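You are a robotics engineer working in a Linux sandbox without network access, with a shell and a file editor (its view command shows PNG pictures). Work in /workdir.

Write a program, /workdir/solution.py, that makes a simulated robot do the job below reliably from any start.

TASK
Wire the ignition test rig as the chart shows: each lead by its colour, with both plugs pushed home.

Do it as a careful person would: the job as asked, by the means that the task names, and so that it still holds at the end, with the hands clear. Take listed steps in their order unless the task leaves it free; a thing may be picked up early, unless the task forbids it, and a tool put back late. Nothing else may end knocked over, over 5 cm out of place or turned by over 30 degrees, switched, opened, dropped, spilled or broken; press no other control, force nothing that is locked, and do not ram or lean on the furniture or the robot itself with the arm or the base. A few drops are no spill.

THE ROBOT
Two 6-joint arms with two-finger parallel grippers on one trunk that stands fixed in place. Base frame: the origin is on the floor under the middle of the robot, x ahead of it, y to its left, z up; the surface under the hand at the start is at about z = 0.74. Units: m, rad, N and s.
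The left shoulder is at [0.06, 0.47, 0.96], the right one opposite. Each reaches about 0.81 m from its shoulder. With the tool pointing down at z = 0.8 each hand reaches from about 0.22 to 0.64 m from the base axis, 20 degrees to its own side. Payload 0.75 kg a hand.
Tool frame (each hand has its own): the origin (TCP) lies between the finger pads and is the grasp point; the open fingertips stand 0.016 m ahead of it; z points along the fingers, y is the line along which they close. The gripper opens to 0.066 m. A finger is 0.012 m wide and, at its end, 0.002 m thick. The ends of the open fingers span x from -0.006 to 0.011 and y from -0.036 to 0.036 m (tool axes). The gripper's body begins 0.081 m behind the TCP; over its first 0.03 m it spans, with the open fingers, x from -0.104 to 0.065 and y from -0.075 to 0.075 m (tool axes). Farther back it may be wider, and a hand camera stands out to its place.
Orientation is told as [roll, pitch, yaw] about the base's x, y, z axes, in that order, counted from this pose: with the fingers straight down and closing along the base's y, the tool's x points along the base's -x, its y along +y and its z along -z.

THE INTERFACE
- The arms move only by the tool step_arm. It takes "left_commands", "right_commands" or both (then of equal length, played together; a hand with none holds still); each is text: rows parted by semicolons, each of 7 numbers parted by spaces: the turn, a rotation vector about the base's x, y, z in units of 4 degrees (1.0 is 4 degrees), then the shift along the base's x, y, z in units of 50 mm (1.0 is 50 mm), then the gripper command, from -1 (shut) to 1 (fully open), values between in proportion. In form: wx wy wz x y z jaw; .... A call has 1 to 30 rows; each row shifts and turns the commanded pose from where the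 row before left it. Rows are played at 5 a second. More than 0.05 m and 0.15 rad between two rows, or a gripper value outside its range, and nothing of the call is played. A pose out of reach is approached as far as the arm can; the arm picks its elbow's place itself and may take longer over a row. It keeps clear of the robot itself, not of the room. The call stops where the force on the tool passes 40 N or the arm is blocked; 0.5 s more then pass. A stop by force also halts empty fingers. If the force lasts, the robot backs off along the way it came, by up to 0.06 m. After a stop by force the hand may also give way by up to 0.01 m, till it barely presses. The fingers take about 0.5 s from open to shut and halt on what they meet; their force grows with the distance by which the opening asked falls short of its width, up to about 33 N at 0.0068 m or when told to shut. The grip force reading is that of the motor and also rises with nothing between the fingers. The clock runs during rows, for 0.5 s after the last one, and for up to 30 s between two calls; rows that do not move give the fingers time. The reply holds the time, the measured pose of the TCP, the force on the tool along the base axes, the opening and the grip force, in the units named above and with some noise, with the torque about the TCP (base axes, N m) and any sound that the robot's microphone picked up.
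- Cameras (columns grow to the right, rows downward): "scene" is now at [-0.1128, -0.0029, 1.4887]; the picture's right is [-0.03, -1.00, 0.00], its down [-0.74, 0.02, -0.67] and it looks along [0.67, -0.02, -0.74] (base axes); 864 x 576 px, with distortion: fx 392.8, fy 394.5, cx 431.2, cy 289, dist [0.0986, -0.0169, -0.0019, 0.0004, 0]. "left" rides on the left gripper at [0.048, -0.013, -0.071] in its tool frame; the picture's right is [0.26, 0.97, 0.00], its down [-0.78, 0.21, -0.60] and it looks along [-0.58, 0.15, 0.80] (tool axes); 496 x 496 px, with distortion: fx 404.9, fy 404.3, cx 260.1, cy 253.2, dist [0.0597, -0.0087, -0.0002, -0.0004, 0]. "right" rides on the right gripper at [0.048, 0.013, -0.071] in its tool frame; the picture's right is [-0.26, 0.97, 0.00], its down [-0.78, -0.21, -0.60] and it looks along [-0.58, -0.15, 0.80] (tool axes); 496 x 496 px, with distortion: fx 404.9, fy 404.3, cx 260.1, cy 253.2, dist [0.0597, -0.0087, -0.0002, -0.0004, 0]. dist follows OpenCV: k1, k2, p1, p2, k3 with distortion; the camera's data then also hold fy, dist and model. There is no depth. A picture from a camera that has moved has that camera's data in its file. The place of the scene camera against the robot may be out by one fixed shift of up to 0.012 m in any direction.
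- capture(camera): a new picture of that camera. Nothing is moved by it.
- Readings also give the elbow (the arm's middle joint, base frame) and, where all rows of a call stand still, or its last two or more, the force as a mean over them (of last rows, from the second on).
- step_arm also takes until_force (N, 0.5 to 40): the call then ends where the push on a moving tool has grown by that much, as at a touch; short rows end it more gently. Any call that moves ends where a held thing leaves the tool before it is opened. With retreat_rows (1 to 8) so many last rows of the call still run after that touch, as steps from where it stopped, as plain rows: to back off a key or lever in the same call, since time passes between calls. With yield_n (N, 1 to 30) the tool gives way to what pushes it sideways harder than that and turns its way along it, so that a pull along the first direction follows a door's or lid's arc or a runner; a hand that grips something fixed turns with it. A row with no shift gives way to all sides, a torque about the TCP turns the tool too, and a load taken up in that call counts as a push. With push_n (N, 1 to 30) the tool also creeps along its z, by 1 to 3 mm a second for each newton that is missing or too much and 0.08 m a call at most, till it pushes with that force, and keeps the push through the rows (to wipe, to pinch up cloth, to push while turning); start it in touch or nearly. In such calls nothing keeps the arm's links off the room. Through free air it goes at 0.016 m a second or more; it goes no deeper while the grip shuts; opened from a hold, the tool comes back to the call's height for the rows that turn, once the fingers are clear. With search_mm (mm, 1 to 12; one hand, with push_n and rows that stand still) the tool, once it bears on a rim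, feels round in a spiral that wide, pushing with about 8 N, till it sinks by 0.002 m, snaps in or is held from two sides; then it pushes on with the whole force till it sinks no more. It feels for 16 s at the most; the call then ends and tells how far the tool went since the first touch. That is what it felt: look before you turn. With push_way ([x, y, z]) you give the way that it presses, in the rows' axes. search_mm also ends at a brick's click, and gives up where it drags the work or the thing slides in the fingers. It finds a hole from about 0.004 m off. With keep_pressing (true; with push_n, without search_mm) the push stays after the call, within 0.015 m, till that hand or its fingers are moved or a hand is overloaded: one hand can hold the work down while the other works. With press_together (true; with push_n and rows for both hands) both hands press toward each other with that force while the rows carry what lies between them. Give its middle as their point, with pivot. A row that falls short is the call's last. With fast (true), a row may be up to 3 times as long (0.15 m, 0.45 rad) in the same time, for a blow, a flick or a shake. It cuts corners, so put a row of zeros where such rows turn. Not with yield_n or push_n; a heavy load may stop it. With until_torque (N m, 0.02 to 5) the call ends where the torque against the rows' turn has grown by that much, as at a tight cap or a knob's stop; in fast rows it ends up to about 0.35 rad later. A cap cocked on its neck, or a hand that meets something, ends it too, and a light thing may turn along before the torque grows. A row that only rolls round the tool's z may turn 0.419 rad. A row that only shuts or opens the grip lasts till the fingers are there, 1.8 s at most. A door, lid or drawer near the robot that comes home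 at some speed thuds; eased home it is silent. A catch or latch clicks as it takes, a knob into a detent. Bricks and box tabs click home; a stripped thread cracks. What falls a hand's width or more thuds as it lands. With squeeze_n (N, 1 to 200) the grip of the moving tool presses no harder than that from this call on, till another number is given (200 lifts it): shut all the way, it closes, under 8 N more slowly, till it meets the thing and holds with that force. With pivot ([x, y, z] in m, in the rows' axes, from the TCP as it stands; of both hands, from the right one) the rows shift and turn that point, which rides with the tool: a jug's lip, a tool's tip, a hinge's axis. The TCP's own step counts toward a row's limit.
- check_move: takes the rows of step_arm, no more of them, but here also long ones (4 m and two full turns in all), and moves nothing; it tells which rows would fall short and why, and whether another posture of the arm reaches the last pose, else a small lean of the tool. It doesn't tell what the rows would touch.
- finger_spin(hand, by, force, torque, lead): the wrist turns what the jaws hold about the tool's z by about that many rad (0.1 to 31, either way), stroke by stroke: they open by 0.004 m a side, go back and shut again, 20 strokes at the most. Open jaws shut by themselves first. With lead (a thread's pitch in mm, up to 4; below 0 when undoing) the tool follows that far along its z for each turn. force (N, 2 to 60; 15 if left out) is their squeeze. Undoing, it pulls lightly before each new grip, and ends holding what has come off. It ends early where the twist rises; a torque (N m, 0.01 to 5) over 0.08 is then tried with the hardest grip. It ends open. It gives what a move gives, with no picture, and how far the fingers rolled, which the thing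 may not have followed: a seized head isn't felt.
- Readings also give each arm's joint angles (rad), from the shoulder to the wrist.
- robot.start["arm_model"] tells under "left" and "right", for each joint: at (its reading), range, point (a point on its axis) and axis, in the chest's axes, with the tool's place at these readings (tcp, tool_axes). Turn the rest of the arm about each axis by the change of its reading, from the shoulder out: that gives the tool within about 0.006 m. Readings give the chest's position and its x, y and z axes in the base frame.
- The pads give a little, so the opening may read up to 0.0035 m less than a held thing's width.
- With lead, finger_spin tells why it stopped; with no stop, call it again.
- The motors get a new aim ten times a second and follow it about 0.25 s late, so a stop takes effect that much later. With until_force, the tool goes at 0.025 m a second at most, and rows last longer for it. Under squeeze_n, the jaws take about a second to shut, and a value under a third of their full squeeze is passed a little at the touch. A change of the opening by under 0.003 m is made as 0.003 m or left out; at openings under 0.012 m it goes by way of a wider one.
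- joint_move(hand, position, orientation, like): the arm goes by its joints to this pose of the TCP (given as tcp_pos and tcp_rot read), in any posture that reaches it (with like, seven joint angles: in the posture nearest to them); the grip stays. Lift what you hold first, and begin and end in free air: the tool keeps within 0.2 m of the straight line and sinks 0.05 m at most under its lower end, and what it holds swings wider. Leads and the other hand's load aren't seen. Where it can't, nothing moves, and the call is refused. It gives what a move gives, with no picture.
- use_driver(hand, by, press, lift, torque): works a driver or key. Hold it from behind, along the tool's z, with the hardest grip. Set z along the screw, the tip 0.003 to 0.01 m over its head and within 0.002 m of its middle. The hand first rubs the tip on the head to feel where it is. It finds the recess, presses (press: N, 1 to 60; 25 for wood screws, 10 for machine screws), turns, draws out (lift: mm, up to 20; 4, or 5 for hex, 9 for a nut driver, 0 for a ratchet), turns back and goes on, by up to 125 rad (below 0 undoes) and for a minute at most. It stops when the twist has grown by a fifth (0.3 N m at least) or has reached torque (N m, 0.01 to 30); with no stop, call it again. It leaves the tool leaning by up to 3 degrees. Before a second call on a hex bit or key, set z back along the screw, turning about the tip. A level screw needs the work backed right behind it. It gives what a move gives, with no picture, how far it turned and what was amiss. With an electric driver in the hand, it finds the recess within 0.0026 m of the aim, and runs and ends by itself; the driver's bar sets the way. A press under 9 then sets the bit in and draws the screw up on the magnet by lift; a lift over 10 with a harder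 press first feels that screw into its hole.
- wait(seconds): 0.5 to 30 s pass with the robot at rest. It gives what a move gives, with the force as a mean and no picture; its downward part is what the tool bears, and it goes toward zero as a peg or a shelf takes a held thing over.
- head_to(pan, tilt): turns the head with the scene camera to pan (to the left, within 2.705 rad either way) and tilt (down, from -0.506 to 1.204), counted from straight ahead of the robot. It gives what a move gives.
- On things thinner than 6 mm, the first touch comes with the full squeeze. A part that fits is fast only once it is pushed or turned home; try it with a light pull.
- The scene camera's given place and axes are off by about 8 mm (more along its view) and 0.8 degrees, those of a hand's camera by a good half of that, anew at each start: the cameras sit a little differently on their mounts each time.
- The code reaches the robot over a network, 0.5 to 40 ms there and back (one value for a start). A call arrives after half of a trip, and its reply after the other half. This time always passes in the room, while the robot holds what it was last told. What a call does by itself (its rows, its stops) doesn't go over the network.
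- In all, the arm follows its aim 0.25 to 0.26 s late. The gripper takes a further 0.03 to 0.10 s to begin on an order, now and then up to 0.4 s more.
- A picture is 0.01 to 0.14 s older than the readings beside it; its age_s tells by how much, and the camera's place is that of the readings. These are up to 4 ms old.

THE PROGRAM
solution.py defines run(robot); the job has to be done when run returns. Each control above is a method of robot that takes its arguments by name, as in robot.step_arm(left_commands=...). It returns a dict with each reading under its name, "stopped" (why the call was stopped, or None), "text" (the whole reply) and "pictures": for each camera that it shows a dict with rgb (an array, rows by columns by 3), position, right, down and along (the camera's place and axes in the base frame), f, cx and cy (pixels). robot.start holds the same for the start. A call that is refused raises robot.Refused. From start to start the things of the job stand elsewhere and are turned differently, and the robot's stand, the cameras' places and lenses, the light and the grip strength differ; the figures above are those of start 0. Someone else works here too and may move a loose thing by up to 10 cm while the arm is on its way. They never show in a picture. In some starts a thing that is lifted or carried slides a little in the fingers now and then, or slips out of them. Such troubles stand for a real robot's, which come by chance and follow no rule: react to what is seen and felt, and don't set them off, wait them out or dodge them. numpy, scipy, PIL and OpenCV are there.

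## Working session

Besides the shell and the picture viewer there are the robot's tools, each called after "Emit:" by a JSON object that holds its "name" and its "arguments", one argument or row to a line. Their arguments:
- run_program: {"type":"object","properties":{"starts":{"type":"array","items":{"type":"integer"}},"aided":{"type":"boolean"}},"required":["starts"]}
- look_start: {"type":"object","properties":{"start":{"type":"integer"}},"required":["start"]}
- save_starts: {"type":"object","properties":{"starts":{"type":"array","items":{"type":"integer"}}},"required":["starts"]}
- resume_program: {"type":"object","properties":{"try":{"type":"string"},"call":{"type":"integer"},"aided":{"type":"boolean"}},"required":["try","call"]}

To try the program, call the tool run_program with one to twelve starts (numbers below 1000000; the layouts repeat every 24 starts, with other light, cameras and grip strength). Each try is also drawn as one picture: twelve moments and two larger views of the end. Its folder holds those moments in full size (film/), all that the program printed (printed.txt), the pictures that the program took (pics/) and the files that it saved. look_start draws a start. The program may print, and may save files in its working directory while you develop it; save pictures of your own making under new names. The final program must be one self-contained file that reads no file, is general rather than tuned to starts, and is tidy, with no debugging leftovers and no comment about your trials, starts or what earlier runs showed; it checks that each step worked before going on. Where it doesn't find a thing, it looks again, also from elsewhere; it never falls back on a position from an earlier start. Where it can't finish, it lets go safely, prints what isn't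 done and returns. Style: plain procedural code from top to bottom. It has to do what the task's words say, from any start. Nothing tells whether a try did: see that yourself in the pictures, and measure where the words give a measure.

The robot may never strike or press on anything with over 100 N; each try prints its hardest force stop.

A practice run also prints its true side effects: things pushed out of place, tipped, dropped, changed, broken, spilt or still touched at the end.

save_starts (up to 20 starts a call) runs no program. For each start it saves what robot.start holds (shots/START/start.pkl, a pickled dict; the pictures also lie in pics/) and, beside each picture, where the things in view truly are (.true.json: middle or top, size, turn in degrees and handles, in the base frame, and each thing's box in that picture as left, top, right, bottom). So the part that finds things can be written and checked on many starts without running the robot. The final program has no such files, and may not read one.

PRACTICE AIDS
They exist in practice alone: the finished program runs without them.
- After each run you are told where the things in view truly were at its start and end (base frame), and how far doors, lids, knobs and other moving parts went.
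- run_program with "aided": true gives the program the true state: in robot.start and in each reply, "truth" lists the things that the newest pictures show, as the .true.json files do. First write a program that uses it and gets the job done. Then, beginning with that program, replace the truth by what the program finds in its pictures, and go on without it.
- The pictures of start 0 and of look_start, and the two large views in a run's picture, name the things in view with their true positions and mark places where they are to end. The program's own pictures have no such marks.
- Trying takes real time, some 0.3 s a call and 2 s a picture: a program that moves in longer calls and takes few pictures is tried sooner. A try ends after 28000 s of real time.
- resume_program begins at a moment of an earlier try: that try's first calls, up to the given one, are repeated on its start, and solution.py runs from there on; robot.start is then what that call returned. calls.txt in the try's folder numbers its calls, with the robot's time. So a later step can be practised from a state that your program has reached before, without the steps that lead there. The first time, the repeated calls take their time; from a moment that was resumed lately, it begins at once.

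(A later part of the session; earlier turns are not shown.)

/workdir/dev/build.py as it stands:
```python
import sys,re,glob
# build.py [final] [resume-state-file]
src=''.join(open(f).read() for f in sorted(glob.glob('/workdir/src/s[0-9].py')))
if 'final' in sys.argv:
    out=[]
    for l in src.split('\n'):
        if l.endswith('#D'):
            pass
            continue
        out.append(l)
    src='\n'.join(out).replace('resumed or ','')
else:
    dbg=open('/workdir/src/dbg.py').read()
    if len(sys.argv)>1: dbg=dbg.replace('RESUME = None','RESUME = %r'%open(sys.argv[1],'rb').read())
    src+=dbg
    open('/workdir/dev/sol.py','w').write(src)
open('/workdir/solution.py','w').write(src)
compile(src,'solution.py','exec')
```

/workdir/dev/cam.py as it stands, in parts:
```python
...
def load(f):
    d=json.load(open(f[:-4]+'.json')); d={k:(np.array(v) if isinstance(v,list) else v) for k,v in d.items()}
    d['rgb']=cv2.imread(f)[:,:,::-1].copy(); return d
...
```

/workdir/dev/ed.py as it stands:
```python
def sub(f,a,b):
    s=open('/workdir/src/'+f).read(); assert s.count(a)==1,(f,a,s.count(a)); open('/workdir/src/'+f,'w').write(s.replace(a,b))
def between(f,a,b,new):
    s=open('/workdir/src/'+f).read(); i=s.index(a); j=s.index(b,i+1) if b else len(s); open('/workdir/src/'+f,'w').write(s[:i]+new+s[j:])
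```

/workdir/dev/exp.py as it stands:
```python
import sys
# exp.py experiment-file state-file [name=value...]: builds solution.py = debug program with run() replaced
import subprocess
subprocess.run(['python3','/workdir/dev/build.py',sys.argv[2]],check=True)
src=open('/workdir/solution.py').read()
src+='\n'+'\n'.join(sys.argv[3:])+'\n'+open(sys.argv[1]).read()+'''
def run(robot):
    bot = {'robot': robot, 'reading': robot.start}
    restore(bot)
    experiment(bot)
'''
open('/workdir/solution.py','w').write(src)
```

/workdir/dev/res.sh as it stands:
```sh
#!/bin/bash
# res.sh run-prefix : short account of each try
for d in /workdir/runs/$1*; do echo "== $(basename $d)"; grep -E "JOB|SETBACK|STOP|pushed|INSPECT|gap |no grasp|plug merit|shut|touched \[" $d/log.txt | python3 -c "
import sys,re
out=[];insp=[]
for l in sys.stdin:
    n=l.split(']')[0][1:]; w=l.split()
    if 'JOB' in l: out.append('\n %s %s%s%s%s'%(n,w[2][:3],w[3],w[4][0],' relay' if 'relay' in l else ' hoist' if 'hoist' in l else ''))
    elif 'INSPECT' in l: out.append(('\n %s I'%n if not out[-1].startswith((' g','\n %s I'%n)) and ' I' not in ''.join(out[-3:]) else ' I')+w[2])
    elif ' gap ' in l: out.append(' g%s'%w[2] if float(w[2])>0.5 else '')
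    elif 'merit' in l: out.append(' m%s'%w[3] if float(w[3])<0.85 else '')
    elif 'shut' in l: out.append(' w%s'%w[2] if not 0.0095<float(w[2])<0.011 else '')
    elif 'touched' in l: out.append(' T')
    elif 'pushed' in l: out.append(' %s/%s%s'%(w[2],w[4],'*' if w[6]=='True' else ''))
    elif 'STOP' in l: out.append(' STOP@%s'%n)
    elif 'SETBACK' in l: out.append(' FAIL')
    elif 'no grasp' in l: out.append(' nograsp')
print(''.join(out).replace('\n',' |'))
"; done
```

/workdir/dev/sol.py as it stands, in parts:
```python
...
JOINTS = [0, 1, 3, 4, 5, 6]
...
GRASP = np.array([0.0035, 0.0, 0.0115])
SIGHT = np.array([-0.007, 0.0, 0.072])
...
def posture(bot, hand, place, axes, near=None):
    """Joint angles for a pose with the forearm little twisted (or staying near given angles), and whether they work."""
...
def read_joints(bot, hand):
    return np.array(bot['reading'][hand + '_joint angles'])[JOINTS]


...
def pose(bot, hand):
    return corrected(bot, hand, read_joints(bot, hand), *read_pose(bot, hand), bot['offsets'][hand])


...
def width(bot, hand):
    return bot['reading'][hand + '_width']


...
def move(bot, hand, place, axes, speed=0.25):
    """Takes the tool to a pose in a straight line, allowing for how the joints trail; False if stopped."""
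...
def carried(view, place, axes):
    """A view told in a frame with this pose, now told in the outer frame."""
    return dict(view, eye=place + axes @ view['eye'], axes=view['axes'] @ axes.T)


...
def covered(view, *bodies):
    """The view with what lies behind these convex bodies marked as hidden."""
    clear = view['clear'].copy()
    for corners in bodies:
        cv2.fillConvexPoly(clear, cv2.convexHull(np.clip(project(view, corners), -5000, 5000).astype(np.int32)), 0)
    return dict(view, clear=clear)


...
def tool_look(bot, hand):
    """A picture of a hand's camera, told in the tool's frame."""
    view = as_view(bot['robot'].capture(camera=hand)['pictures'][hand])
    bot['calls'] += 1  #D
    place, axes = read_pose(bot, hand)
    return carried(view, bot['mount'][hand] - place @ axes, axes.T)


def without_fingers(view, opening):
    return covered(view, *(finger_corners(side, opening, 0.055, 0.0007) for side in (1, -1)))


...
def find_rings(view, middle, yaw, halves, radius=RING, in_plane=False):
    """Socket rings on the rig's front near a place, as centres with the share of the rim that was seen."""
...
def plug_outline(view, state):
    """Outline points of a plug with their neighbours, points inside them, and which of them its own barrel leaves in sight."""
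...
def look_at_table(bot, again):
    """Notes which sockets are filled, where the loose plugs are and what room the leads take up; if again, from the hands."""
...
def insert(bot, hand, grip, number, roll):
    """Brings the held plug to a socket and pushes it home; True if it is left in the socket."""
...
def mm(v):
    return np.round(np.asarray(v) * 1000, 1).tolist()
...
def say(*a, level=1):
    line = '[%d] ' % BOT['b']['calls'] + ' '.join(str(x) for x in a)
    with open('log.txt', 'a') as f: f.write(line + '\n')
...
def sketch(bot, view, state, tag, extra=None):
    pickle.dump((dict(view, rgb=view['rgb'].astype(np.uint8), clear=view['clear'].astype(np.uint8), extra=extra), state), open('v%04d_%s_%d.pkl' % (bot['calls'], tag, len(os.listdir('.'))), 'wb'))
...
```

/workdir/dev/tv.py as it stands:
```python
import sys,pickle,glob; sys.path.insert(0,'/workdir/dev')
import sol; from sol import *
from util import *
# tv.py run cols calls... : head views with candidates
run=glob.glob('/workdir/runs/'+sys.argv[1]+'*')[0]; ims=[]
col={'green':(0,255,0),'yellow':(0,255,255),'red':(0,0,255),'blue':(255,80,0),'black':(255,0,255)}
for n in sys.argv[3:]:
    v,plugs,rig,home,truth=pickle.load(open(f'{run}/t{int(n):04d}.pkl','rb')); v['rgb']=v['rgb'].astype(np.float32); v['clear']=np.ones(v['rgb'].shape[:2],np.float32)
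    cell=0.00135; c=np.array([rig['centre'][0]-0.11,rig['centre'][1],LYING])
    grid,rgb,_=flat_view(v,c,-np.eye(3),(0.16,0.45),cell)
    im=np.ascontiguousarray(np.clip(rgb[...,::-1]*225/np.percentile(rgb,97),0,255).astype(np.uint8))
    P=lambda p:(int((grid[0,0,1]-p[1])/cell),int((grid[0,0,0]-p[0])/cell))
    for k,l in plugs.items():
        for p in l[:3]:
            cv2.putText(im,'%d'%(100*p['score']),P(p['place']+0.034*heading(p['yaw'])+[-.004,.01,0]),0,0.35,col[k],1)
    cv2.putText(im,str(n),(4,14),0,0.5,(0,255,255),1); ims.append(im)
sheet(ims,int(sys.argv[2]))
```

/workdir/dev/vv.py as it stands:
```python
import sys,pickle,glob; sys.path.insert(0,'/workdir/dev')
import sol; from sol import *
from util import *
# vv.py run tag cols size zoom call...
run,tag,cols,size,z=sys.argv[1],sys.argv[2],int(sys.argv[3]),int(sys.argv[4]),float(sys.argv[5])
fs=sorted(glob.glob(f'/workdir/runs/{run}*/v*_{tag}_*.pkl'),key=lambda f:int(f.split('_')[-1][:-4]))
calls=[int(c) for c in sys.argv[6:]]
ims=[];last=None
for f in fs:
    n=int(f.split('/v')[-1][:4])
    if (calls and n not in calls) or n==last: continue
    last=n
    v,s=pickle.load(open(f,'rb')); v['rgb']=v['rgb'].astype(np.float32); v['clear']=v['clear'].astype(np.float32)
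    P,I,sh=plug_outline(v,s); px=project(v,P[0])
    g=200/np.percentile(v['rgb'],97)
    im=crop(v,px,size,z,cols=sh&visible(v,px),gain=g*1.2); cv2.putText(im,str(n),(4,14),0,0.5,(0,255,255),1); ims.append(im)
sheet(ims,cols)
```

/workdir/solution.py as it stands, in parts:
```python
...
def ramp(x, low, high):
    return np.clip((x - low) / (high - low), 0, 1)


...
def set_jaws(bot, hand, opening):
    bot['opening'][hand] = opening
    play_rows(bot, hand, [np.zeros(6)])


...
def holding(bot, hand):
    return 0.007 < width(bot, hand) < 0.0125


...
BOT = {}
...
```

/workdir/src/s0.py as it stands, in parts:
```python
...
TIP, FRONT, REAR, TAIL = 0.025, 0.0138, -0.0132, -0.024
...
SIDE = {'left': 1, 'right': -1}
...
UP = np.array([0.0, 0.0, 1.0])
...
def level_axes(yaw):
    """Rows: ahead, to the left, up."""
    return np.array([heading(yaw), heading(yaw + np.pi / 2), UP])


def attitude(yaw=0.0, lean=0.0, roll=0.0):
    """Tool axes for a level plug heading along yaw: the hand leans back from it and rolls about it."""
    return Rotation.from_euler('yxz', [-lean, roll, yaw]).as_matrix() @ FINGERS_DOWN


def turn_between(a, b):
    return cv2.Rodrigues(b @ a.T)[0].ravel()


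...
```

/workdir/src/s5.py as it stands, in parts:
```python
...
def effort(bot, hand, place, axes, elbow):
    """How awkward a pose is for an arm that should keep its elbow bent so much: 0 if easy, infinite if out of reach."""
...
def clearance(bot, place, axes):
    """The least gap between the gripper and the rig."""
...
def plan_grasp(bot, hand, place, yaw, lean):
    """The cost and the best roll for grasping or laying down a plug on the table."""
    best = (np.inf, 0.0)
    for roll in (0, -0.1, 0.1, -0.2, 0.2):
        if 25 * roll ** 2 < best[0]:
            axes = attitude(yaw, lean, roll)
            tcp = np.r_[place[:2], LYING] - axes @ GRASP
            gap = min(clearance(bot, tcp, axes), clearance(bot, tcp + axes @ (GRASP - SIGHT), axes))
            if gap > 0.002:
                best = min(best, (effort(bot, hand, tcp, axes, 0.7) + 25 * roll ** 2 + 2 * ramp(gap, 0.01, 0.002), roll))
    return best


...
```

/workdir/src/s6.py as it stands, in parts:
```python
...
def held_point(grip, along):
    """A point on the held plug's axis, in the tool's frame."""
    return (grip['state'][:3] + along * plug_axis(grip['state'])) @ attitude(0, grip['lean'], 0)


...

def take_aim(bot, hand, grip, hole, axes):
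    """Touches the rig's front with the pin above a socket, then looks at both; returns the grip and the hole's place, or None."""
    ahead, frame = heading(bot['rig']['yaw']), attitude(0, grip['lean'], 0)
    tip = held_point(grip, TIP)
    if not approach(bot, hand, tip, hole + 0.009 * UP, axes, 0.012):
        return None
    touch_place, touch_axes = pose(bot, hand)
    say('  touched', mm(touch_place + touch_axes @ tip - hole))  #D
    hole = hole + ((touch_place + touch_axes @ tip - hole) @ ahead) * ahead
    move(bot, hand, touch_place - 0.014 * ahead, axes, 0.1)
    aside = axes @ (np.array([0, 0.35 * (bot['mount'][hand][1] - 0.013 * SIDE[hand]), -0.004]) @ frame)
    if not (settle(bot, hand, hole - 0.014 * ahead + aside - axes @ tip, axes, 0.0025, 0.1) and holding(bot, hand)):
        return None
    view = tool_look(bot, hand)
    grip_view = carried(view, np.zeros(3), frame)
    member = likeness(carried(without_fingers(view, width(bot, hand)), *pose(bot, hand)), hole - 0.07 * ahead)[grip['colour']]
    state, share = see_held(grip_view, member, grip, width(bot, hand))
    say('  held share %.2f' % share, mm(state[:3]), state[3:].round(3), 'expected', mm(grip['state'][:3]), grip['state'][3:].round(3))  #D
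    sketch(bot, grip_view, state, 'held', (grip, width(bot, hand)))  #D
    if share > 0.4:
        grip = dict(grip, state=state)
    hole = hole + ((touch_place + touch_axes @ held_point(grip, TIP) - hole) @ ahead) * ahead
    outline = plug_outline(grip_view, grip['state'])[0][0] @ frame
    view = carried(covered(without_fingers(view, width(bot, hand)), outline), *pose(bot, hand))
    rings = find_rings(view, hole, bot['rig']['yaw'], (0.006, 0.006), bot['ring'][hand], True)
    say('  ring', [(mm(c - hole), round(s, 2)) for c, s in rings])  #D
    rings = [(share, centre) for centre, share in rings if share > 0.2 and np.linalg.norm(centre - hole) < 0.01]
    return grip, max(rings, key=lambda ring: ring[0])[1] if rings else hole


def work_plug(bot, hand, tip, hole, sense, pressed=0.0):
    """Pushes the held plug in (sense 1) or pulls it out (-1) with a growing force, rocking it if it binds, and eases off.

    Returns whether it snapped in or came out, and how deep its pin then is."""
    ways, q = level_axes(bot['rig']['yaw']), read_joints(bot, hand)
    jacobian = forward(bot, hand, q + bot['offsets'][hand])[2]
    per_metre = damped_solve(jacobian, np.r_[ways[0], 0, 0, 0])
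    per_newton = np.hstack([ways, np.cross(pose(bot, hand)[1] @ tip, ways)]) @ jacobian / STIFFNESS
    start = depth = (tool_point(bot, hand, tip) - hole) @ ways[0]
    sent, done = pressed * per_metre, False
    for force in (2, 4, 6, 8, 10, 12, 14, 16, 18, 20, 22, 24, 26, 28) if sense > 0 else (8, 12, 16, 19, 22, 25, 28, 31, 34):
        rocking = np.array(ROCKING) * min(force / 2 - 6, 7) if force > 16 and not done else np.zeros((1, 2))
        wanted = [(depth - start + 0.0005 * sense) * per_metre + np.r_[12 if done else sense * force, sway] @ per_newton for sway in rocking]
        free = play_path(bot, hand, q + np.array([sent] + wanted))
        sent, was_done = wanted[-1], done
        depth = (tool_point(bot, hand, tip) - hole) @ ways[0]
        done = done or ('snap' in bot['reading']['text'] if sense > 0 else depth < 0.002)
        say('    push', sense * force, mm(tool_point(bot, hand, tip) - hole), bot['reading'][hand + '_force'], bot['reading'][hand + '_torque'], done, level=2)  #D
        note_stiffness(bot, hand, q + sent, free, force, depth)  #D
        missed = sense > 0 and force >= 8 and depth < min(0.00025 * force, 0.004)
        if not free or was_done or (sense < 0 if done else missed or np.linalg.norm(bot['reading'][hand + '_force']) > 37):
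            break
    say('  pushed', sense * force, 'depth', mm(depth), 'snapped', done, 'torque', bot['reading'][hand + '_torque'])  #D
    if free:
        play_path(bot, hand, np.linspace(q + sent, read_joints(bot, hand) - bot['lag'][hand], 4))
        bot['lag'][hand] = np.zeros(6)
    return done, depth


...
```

View /workdir/dev/a.png

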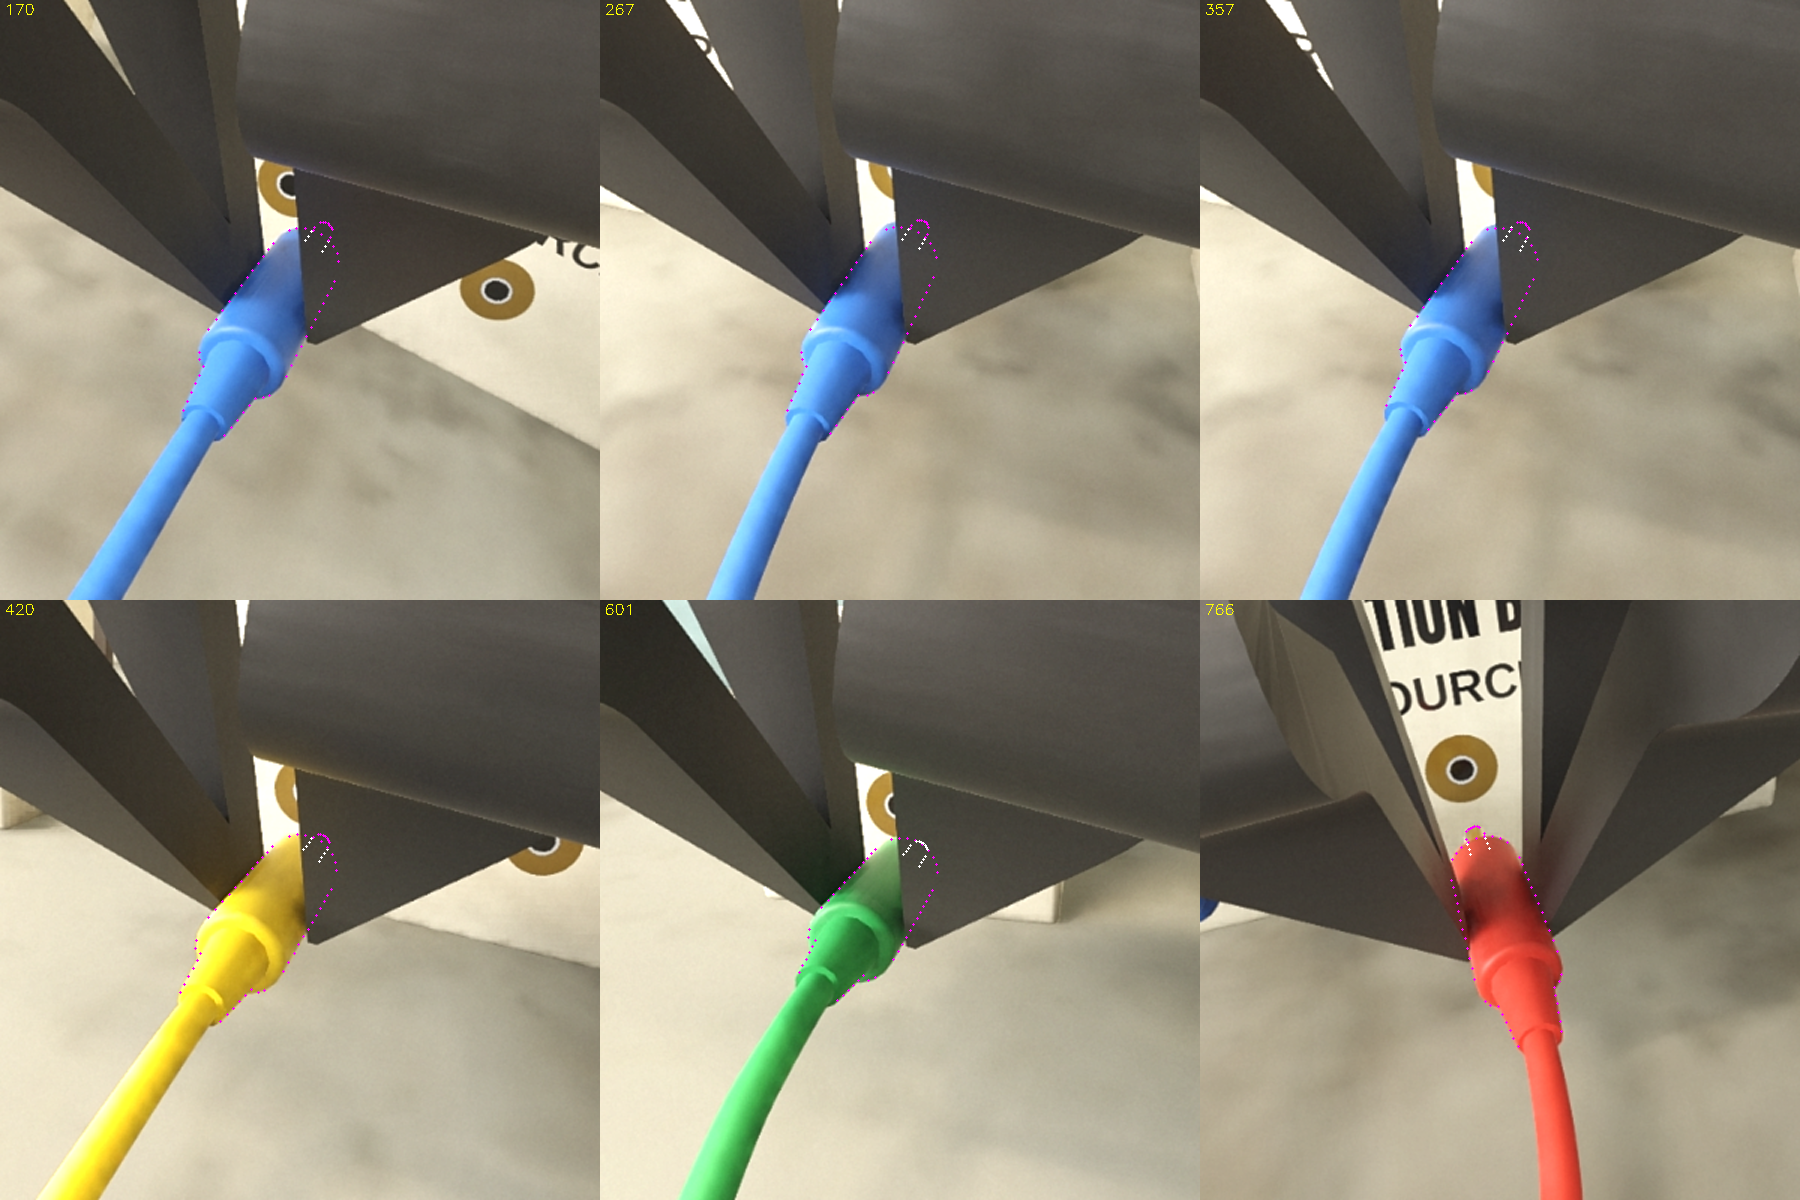

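```bash
cd /workdir/dev; cp -r ../src ../src_038; python3 - <<'EOF'
from ed import *
between('s6.py',"    outline = plug_outline(grip_view, grip['state'])[0][0] @ frame\n","def work_plug(",'''    seen = see_hole(bot, hand, grip, hole, view)
    if seen is None:
        seen = look_past_fingers(bot, hand, grip, hole, axes)
    return grip, hole if seen is None else seen


''')
sub('s6.py',"def take_aim(",'''def see_hole(bot, hand, grip, hole, view):
    """Where a hand's picture shows the socket that is expected at a place, or None."""
    frame = attitude(0, grip['lean'], 0)
    outline = plug_outline(carried(view, np.zeros(3), frame), grip['state'])[0][0] @ frame
    view = carried(covered(without_fingers(view, width(bot, hand)), outline), *pose(bot, hand))
    rings = find_rings(view, hole, bot['rig']['yaw'], (0.006, 0.006), bot['ring'][hand], True)
    say('  ring', [(mm(c - hole), round(float(s), 2)) for c, s in rings])  #D
    rings = [(share, centre) for centre, share in rings if share > 0.2 and np.linalg.norm(centre - hole) < 0.01]
    return max(rings, key=lambda ring: ring[0])[1] if rings else None


def look_past_fingers(bot, hand, grip, hole, axes):
    """Looks from higher up and aside at a socket that the fingers hide; returns its place, or None."""
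    ahead, left, _ = level_axes(bot['rig']['yaw'])
    above, seen = hole - 0.016 * ahead + 0.024 * UP - axes @ held_point(grip, TIP), None
    if all(move(bot, hand, stop, axes, 0.1) for stop in (above, above + 0.045 * SIDE[hand] * left)):
        view = tool_look(bot, hand)
        sketch(bot, carried(view, np.zeros(3), attitude(0, grip['lean'], 0)), grip['state'], 'aside')  #D
        seen = see_hole(bot, hand, grip, hole, view)
    move(bot, hand, above, axes, 0.1)
    return seen


def take_aim(''')
EOF
cd ..; ls runs/038_start25 | grep state | tr '\n' ' '; python3 dev/build.py runs/038_start25/state0130.pkl
```

```text
state0036.pkl state0078.pkl state0128.pkl state0220.pkl state0378.pkl state0440.pkl state0497.pkl state0561.pkl state0623.pkl state0661.pkl state0727.pkl state0785.pkl state0844.pkl state0903.pkl Traceback (most recent call last):
  File "/workdir/dev/build.py", line 14, in <module>
    if len(sys.argv)>1: dbg=dbg.replace('RESUME = None','RESUME = %r'%open(sys.argv[1],'rb').read())
                                                                      ~~~~^^^^^^^^^^^^^^^^^^
FileNotFoundError: [Errno 2] No such file or directory: 'runs/038_start25/state0130.pkl'
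```

```bash
cd /workdir; python3 dev/build.py runs/038_start25/state0128.pkl; sed -n 126,131p runs/038_start25/calls.txt | cut -c1-100
```

```text
126 193.6 s step_arm
127 194.5 s step_arm
128 195.8 s step_arm
129 201.0 s step_arm
130 204.5 s step_arm
131 204.5 s capture
```

Emit:
{"name": "resume_program", "arguments": {
  "try": "038_start25",
  "call": 128
}}

```text
start 25: the program ran to its end; ended at 968 s after 762 calls; force stops 0; side effects: none; picture: runs/039_start25/film.png
truly, at the start (base frame, m): green test lead middle [0.269, 0.166, 0.743]; green bullet plug middle [0.356, 0.199, 0.746], turned -92.0 degrees; green bullet plug middle [0.354, 0.129, 0.746], turned -92.0 degrees; yellow test lead middle [0.367, 0.389, 0.743]; yellow bullet plug middle [0.428, 0.459, 0.746], turned -63.0 degrees; yellow bullet plug middle [0.46, 0.397, 0.746], turned -63.0 degrees; red test lead middle [0.306, -0.16, 0.743]; red bullet plug middle [0.408, -0.146, 0.746], turned -102.0 degrees; red bullet plug middle [0.393, -0.214, 0.746], turned -102.0 degrees; blue test lead middle [0.362, 0.22, 0.743]; blue bullet plug middle [0.455, 0.216, 0.746], turned -115.0 degrees; blue bullet plug middle [0.426, 0.153, 0.746], turned -115.0 degrees; black test lead middle [0.372, 0.062, 0.743]; black bullet plug middle [0.456, 0.104, 0.746], turned -86.0 degrees; black bullet plug middle [0.461, 0.034, 0.746], turned -86.0 degrees
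truly, at the end (base frame, m): green test lead middle [0.413, 0.372, 0.753]; green bullet plug middle [0.497, 0.42, 0.766], turned -90.0 degrees; green bullet plug middle [0.497, 0.324, 0.766], turned -90.0 degrees; yellow test lead middle [0.412, 0.227, 0.756]; yellow bullet plug middle [0.497, 0.276, 0.766], turned -90.0 degrees; yellow bullet plug middle [0.497, 0.178, 0.766], turned -90.0 degrees; red test lead middle [0.411, 0.036, 0.753]; red bullet plug middle [0.497, 0.13, 0.766], turned -90.0 degrees; red bullet plug middle [0.497, -0.06, 0.766], turned -91.0 degrees; blue test lead middle [0.412, 0.034, 0.758]; blue bullet plug middle [0.497, 0.082, 0.766], turned -90.0 degrees; blue bullet plug middle [0.497, -0.012, 0.766], turned -90.0 degrees; black test lead middle [0.413, -0.157, 0.753]; black bullet plug middle [0.497, -0.108, 0.766], turned -90.0 degrees; black bullet plug middle [0.497, -0.205, 0.766], turned -91.0 degrees
All five leads are wired and every plug is home.
failed 2 calls 890
```

```bash
cd /workdir; dev/res.sh 039 | fold -w 220; grep -E " ring " runs/039*/log.txt | cut -c1-80 | tr '\n' ' '; python3 dev/vv.py 039_start25 aside 4 400 1.0
```

```text
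== 039_start25
 | 131 blu6l T STOP@192 18/11.7* | 198 blu5l T 16/12.4* | 263 yel3l T 20/12.2* | 329 yel2l T 24/13.0* | 397 gre1l T 20/12.5* | 463 gre0l T 20/11.6* | 527 red4r relay | 569 red4l T 20/12.1* | 642 red7r FAIL | 650 red7r FA
IL | 674 bla8r T 16/12.5* | 730 bla9r T 20/11.7* | 792 red7l T 18/12.5* | 860 I0 I1 I2 I3 I4 I5 I6 I7 I8 I9
[170]   ring [] [173]   ring [([-0.0, 2.6, -0.1], 1.0)] [236]   ring [] [239]   ring [([0.0, -0.4, 0.1], 1.0)] [301]   ring [] [304]   ring [([0.0, -0.5, -0.3], 1.0)] [367]   ring [] [370]   ring [([-0.0, 1.3, 0.5], 1.0)] [434]   ring [] [437]   ring [([-0.0, 1.2, 0.5], 1.0)] [499]   ring [] [502]   ring [([-0.0, 0.3, -0.2], 1.0)] [613]   ring [] [616]   ring [([0.0, -0.3, 0.0], 1.0)] [707]   ring [([-0.0, 0.4, 2.5], 0.73)] [766]   ring [([0.0, -0.3, 2.5], 1.0)] [830]   ring [] [833]   ring [([-0.0, 2.6, -0.2], 1.0)] 
```

View /workdir/dev/a.png

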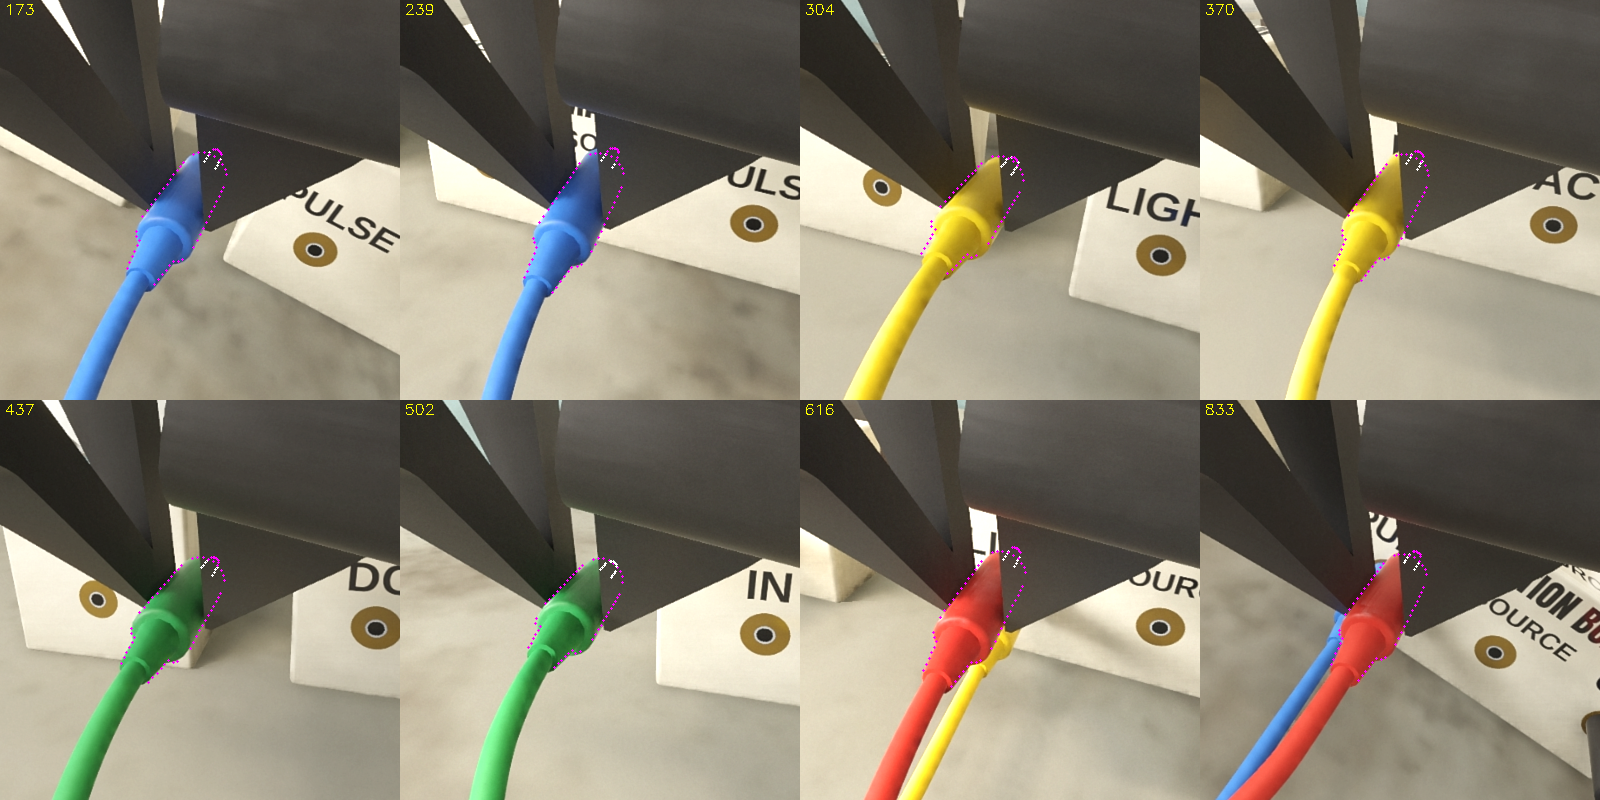

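```bash
cd /workdir; awk -F'[][]' '$2>=640 && $2<=676 || $2>=790 && $2<=812' runs/039_start25/log.txt | grep -v creep | cut -c1-190; python3 dev/tv.py 039_start25 2 569 642 650 792; cp dev/a.png dev/b.png; ls runs/039_start25 | grep -E "^v0(6[4-7]|79|80)" | tr '\n' ' '
```

```text
[642]   option red 7 [370.1, -41.0, 746.0] yaw -1.18 score 0.79 base -1.66 job 0.00 right  False
[642] JOB red 7 right lean 0.45 roll -0.0 from [370.1, -41.0, 746.0] yaw -1.18 score 0.79 cost -1.7 
[647] SETBACK
[650]   option red 7 [370.1, -41.0, 746.0] yaw -1.18 score 0.79 base 0.39 job 1.00 right  False
[650] JOB red 7 right lean 0.45 roll -0.0 from [370.1, -41.0, 746.0] yaw -1.18 score 0.79 cost 1.4 
[654] SETBACK
[674]   option red 7 [370.1, -44.0, 746.0] yaw -1.18 score 0.92 base 2.01 job 1.06 left  False
[674]   option black 8 [382.1, -275.0, 746.0] yaw 0.00 score 0.85 base 3.03 job 0.05 right  False
[674] JOB black 8 right lean 0.45 roll -0.0 from [382.1, -275.0, 746.0] yaw 0.00 score 0.85 cost 3.1 
[792]   option red 7 [370.1, -42.5, 746.0] yaw -1.18 score 0.78 base 4.38 job 1.06 left  False
[792] JOB red 7 left lean 0.45 roll -0.45 from [370.1, -42.5, 746.0] yaw -1.18 score 0.78 cost 5.4 
[798]   plug merit 1.62 [371.0, -37.9, 744.5] [-1.18  0.03]
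[798]   crowding [np.float64(0.0), np.float64(0.0), np.float64(0.0), np.float64(0.0), np.float64(0.0), np.float64(0.0)] along 0.0 nose True
[803]   plug merit 1.51 [371.4, -38.2, 744.1] [-1.19  0.04]
v0679_plug_58.pkl v0798_plug_68.pkl v0803_plug_69.pkl 
```

View /workdir/dev/b.png

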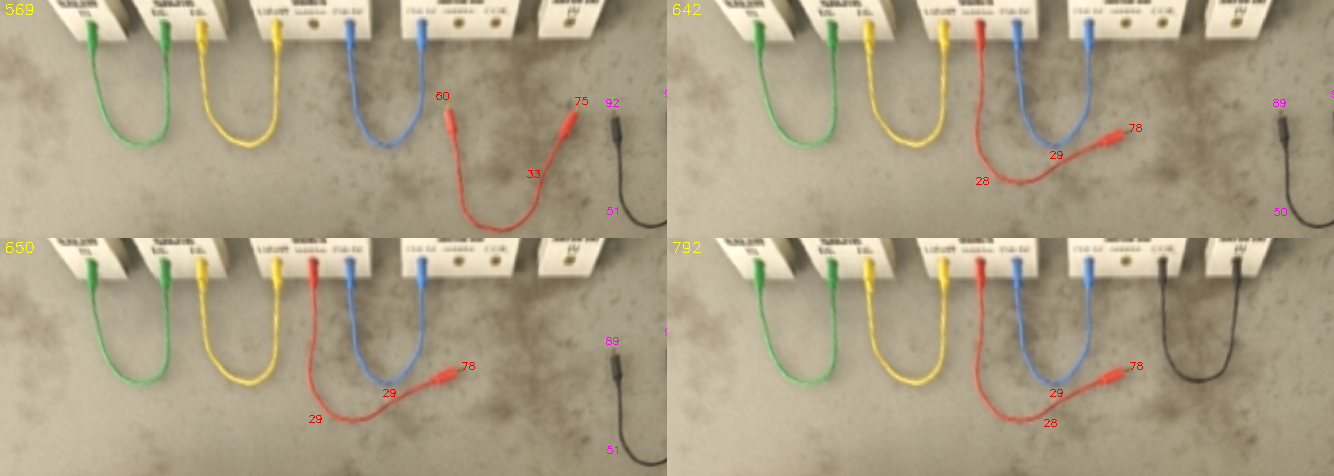

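```bash
cd /workdir; ls runs/039_start25 | grep -v -E "^(v0|t0|state)"; sed -n 640,656p runs/039_start25/calls.txt | cut -c1-200; cat > dev/t40.py <<'EOF'
import sys,pickle; sys.path.insert(0,'/workdir/dev')
from sol import *
np.set_printoptions(precision=2,suppress=True,linewidth=200)
bot=pickle.load(open('/workdir/runs/039_start25/state0638.pkl','rb')); bot['reading']={'chest position':[0,0,0.9601]}
print(np.array(bot['model']['right']['range'])[JOINTS].T)
axes=attitude(-1.18,0.45,0); p=np.array([.3701,-.041,.746])
q0=posture(bot,'right',np.array([.32,-.5,1.0]),attitude())[0]; print('park',q0)
for name,pl in (('grasp',p-axes@GRASP),('sight',p-axes@SIGHT),('high',np.r_[(p-axes@SIGHT)[:2],.85])):
    print(name,pl,posture(bot,'right',pl,axes),posture(bot,'right',pl,axes,q0))
EOF
ls runs/039_start25 | grep state | tr '\n' ' '
```

```text
calls.txt
film
film.png
log.txt
m0674.png
pics
printed.txt
solution.py
640 705.0 s step_arm
641 705.8 s step_arm
642 705.8 s capture
643 708.2 s step_arm
644 713.8 s step_arm
645 714.9 s step_arm
646 716.0 s step_arm
647 717.1 s step_arm
648 718.1 s step_arm
649 723.8 s step_arm
650 723.8 s capture
651 730.9 s step_arm
652 732.3 s step_arm
653 733.0 s step_arm
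654 733.9 s step_arm
655 735.0 s step_arm
656 740.8 s step_arm
state0128.pkl state0194.pkl state0259.pkl state0326.pkl state0394.pkl state0460.pkl state0524.pkl state0566.pkl state0638.pkl state0647.pkl state0654.pkl state0726.pkl state0788.pkl state0856.pkl 
```

```bash
cd /workdir; python3 dev/t40.py; cat > dev/e18.py <<'EOF'
def experiment(bot):
    look_at_table(bot, False)
    hand = 'right'
    axes = attitude(-1.18, 0.45, 0); p = np.array([.3701, -.041, .746]); place = p - axes @ SIGHT; place[2] = 0.85
    for k in range(4):
        q = read_joints(bot, hand) + bot['offsets'][hand]
        say('RES goal', posture(bot, hand, place, axes, q), 'from', q.round(2))
        move(bot, hand, place, axes)
        here, now = pose(bot, hand)
        say('RES', mm(here - place), turn_between(now, axes).round(2), read_joints(bot, hand).round(2), bot['reading']['text'][:300])
EOF
python3 dev/exp.py dev/e18.py runs/039_start25/state0638.pkl
```

```text
[[-3.05 -1.82  0.03 -3.05 -1.83 -3.05]
 [ 3.05  1.22  3.11  3.05  2.2   3.05]]
park [-0.11 -0.3   2.09 -0.    1.35 -0.12]
grasp [ 0.37 -0.04  0.76] (array([ 1.08,  1.13,  0.77, -0.34,  1.54,  2.32]), True) (array([ 1.08,  1.13,  0.77, -0.34,  1.54,  2.32]), True)
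sight [ 0.36 -0.01  0.81] (array([ 1.12,  1.27,  0.32, -0.34,  1.85,  2.25]), False) (array([ 1.12,  1.27,  0.32, -0.34,  1.85,  2.25]), False)
high [ 0.36 -0.01  0.85] (array([ 1.12,  1.26,  0.25, -0.36,  1.99,  2.2 ]), np.False_) (array([ 1.12,  1.36,  0.25, -0.38,  2.07,  2.17]), np.False_)
```

Emit:
{"name": "resume_program", "arguments": {
  "try": "039_start25",
  "call": 638
}}

```text
start 25: the program ran to its end; ended at 717 s after 8 calls; force stops 0; side effects: none; picture: runs/040_start25/film.png
truly, at the start (base frame, m): green test lead middle [0.269, 0.166, 0.743]; green bullet plug middle [0.356, 0.199, 0.746], turned -92.0 degrees; green bullet plug middle [0.354, 0.129, 0.746], turned -92.0 degrees; yellow test lead middle [0.367, 0.389, 0.743]; yellow bullet plug middle [0.428, 0.459, 0.746], turned -63.0 degrees; yellow bullet plug middle [0.46, 0.397, 0.746], turned -63.0 degrees; red test lead middle [0.306, -0.16, 0.743]; red bullet plug middle [0.408, -0.146, 0.746], turned -102.0 degrees; red bullet plug middle [0.393, -0.214, 0.746], turned -102.0 degrees; blue test lead middle [0.362, 0.22, 0.743]; blue bullet plug middle [0.455, 0.216, 0.746], turned -115.0 degrees; blue bullet plug middle [0.426, 0.153, 0.746], turned -115.0 degrees; black test lead middle [0.372, 0.062, 0.743]; black bullet plug middle [0.456, 0.104, 0.746], turned -86.0 degrees; black bullet plug middle [0.461, 0.034, 0.746], turned -86.0 degrees
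truly, at the end (base frame, m): green test lead middle [0.413, 0.371, 0.753]; green bullet plug middle [0.497, 0.42, 0.766], turned -90.0 degrees; green bullet plug middle [0.497, 0.324, 0.766], turned -90.0 degrees; yellow test lead middle [0.412, 0.226, 0.756]; yellow bullet plug middle [0.497, 0.276, 0.766], turned -90.0 degrees; yellow bullet plug middle [0.497, 0.178, 0.766], turned -90.0 degrees; red test lead middle [0.368, 0.089, 0.749]; red bullet plug middle [0.497, 0.13, 0.766], turned -90.0 degrees; red bullet plug middle [0.375, -0.045, 0.746], turned -156.0 degrees; blue test lead middle [0.405, 0.027, 0.753]; black test lead middle [0.304, -0.319, 0.743]; black bullet plug middle [0.384, -0.273, 0.746], turned -83.0 degrees; black bullet plug middle [0.394, -0.347, 0.747], turned -88.0 degrees; wiring chart middle [0.763, 0.025, 0.873], turned -99.0 degrees
```

```bash
cd /workdir; cat runs/040*/log.txt | cut -c1-330
```

```text
[642] RES goal (array([ 1.12084605,  1.36110703,  0.25      , -0.37566262,  2.07100587,
        2.16602853]), np.False_) from [-0.12 -0.3   2.03  0.03  1.41 -0.11]
[643] RES [-24.6, -73.5, -53.2] [ 0.36 -0.29 -0.12] [ 1.09  1.23  0.57 -0.35  2.03  2.01] time_s: 714.0
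left_tcp_pos: [0.322, 0.4961, 0.9981]
left_tcp_rot: [-0.035, -0.014, -0.017]
left_force: [0.4, -0.5, 3.4]
left_torque: [-0.11, 0.15, -0.01]
left_width: 0.0206
left_grasp_force: 0.0
left_joint angles: [-0.126, -0.298, 0.0, 2.093, 0.037, 1.339, -0.154]
left_elbow: [0.0291, 0.4661, 1.2638
[643] RES goal (array([ 1.12085715,  1.25448038,  0.25      , -0.35961483,  1.98651767,
        2.2024365 ]), np.False_) from [ 1.1   1.22  0.57 -0.35  2.03  2.  ]
[644] RES [-5.4, -13.5, -16.4] [ 0.07 -0.02  0.01] [ 1.11  1.23  0.33 -0.36  1.94  2.23] time_s: 715.3
left_tcp_pos: [0.3219, 0.4961, 0.9979]
left_tcp_rot: [-0.035, -0.014, -0.017]
left_force: [-0.2, -0.3, 3.2]
left_torque: [-0.1, 0.2, 0.02]
left_width: 0.0206
left_grasp_force: 0.0
left_joint angles: [-0.126, -0.298, 0.0, 2.093, 0.037, 1.339, -0.154]
left_elbow: [0.0291, 0.4661, 1.2638]
[644] RES goal (array([ 1.12084605,  1.3611121 ,  0.25      , -0.3756614 ,  2.07100815,
        2.16602891]), np.False_) from [ 1.12  1.22  0.34 -0.36  1.94  2.23]
[645] RES [-5.1, -12.9, -16.4] [ 0.07 -0.02  0.  ] [ 1.11  1.23  0.33 -0.36  1.94  2.23] time_s: 716.0
left_tcp_pos: [0.3219, 0.4961, 0.9979]
left_tcp_rot: [-0.035, -0.014, -0.017]
left_force: [-0.9, -0.1, 2.5]
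left_torque: [-0.12, 0.18, 0.04]
left_width: 0.0206
left_grasp_force: 0.2
left_joint angles: [-0.126, -0.298, 0.0, 2.093, 0.037, 1.339, -0.154]
left_elbow: [0.0291, 0.4661, 1.263
[645] RES goal (array([ 1.12084605,  1.3611121 ,  0.25      , -0.3756614 ,  2.07100815,
        2.16602891]), np.False_) from [ 1.12  1.22  0.34 -0.36  1.94  2.23]
[646] RES [-15.3, -32.7, -45.5] [ 0.17 -0.08 -0.  ] [ 1.11  1.24  0.45 -0.36  1.94  2.22] time_s: 716.9
left_tcp_pos: [0.3218, 0.4961, 0.9978]
left_tcp_rot: [-0.035, -0.014, -0.017]
left_force: [-0.2, -0.5, 2.1]
left_torque: [-0.06, 0.18, 0.05]
left_width: 0.0206
left_grasp_force: 0.1
left_joint angles: [-0.126, -0.298, 0.0, 2.094, 0.037, 1.337, -0.154]
left_elbow: [0.0291, 0.4661, 1.263
```

```bash
cd /workdir/dev; python3 - <<'EOF'
from ed import *
sub('s5.py',"""            gap = min(clearance(bot, tcp, axes), clearance(bot, tcp + axes @ (GRASP - SIGHT), axes))
            if gap > 0.002:
                best = min(best, (effort(bot, hand, tcp, axes, 0.7) + 25 * roll ** 2 + 2 * ramp(gap, 0.01, 0.002), roll))
""","""            hovering = tcp + axes @ (GRASP - SIGHT)
            gap = min(clearance(bot, tcp, axes), clearance(bot, hovering, axes))
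            cost = effort(bot, hand, tcp, axes, 0.7) + 25 * roll ** 2 + 2 * ramp(gap, 0.01, 0.002) if gap > 0.002 else np.inf
            if cost < best[0]:
                best = min(best, (cost + 5 * (not posture(bot, hand, hovering + 0.025 * UP, axes)[1]), roll))
""")
EOF
cd ..; python3 dev/build.py; cat >> solution.py <<'EOF'

# fault injection
_move, RNG = move, np.random.default_rng(5)
def move(bot, hand, place, axes, speed=0.25):
    here, now = pose(bot, hand)
    if holding(bot, hand) and bot['opening'][hand] == 0 and here[2] > 0.79 and np.linalg.norm(place - here) > 0.03 and BOT.get('drops', 0) < 4 and RNG.random() < 0.14:
        BOT['drops'] = BOT.get('drops', 0) + 1
        _move(bot, hand, here + RNG.uniform(0.2, 0.8) * (place - here), now, speed)
        say('JOB drop 0 x', mm(pose(bot, hand)[0]))
        set_jaws(bot, hand, 0.025); set_jaws(bot, hand, 0.0)
    return _move(bot, hand, place, axes, speed)
_run = run
def run(robot):
    global RNG
    RNG = np.random.default_rng(int(abs(robot.start['left_tcp_pos'][1]) * 1e4 + robot.start['right_tcp_pos'][0] * 1e4))
    _run(robot)
EOF
```

```text
(no output)
```

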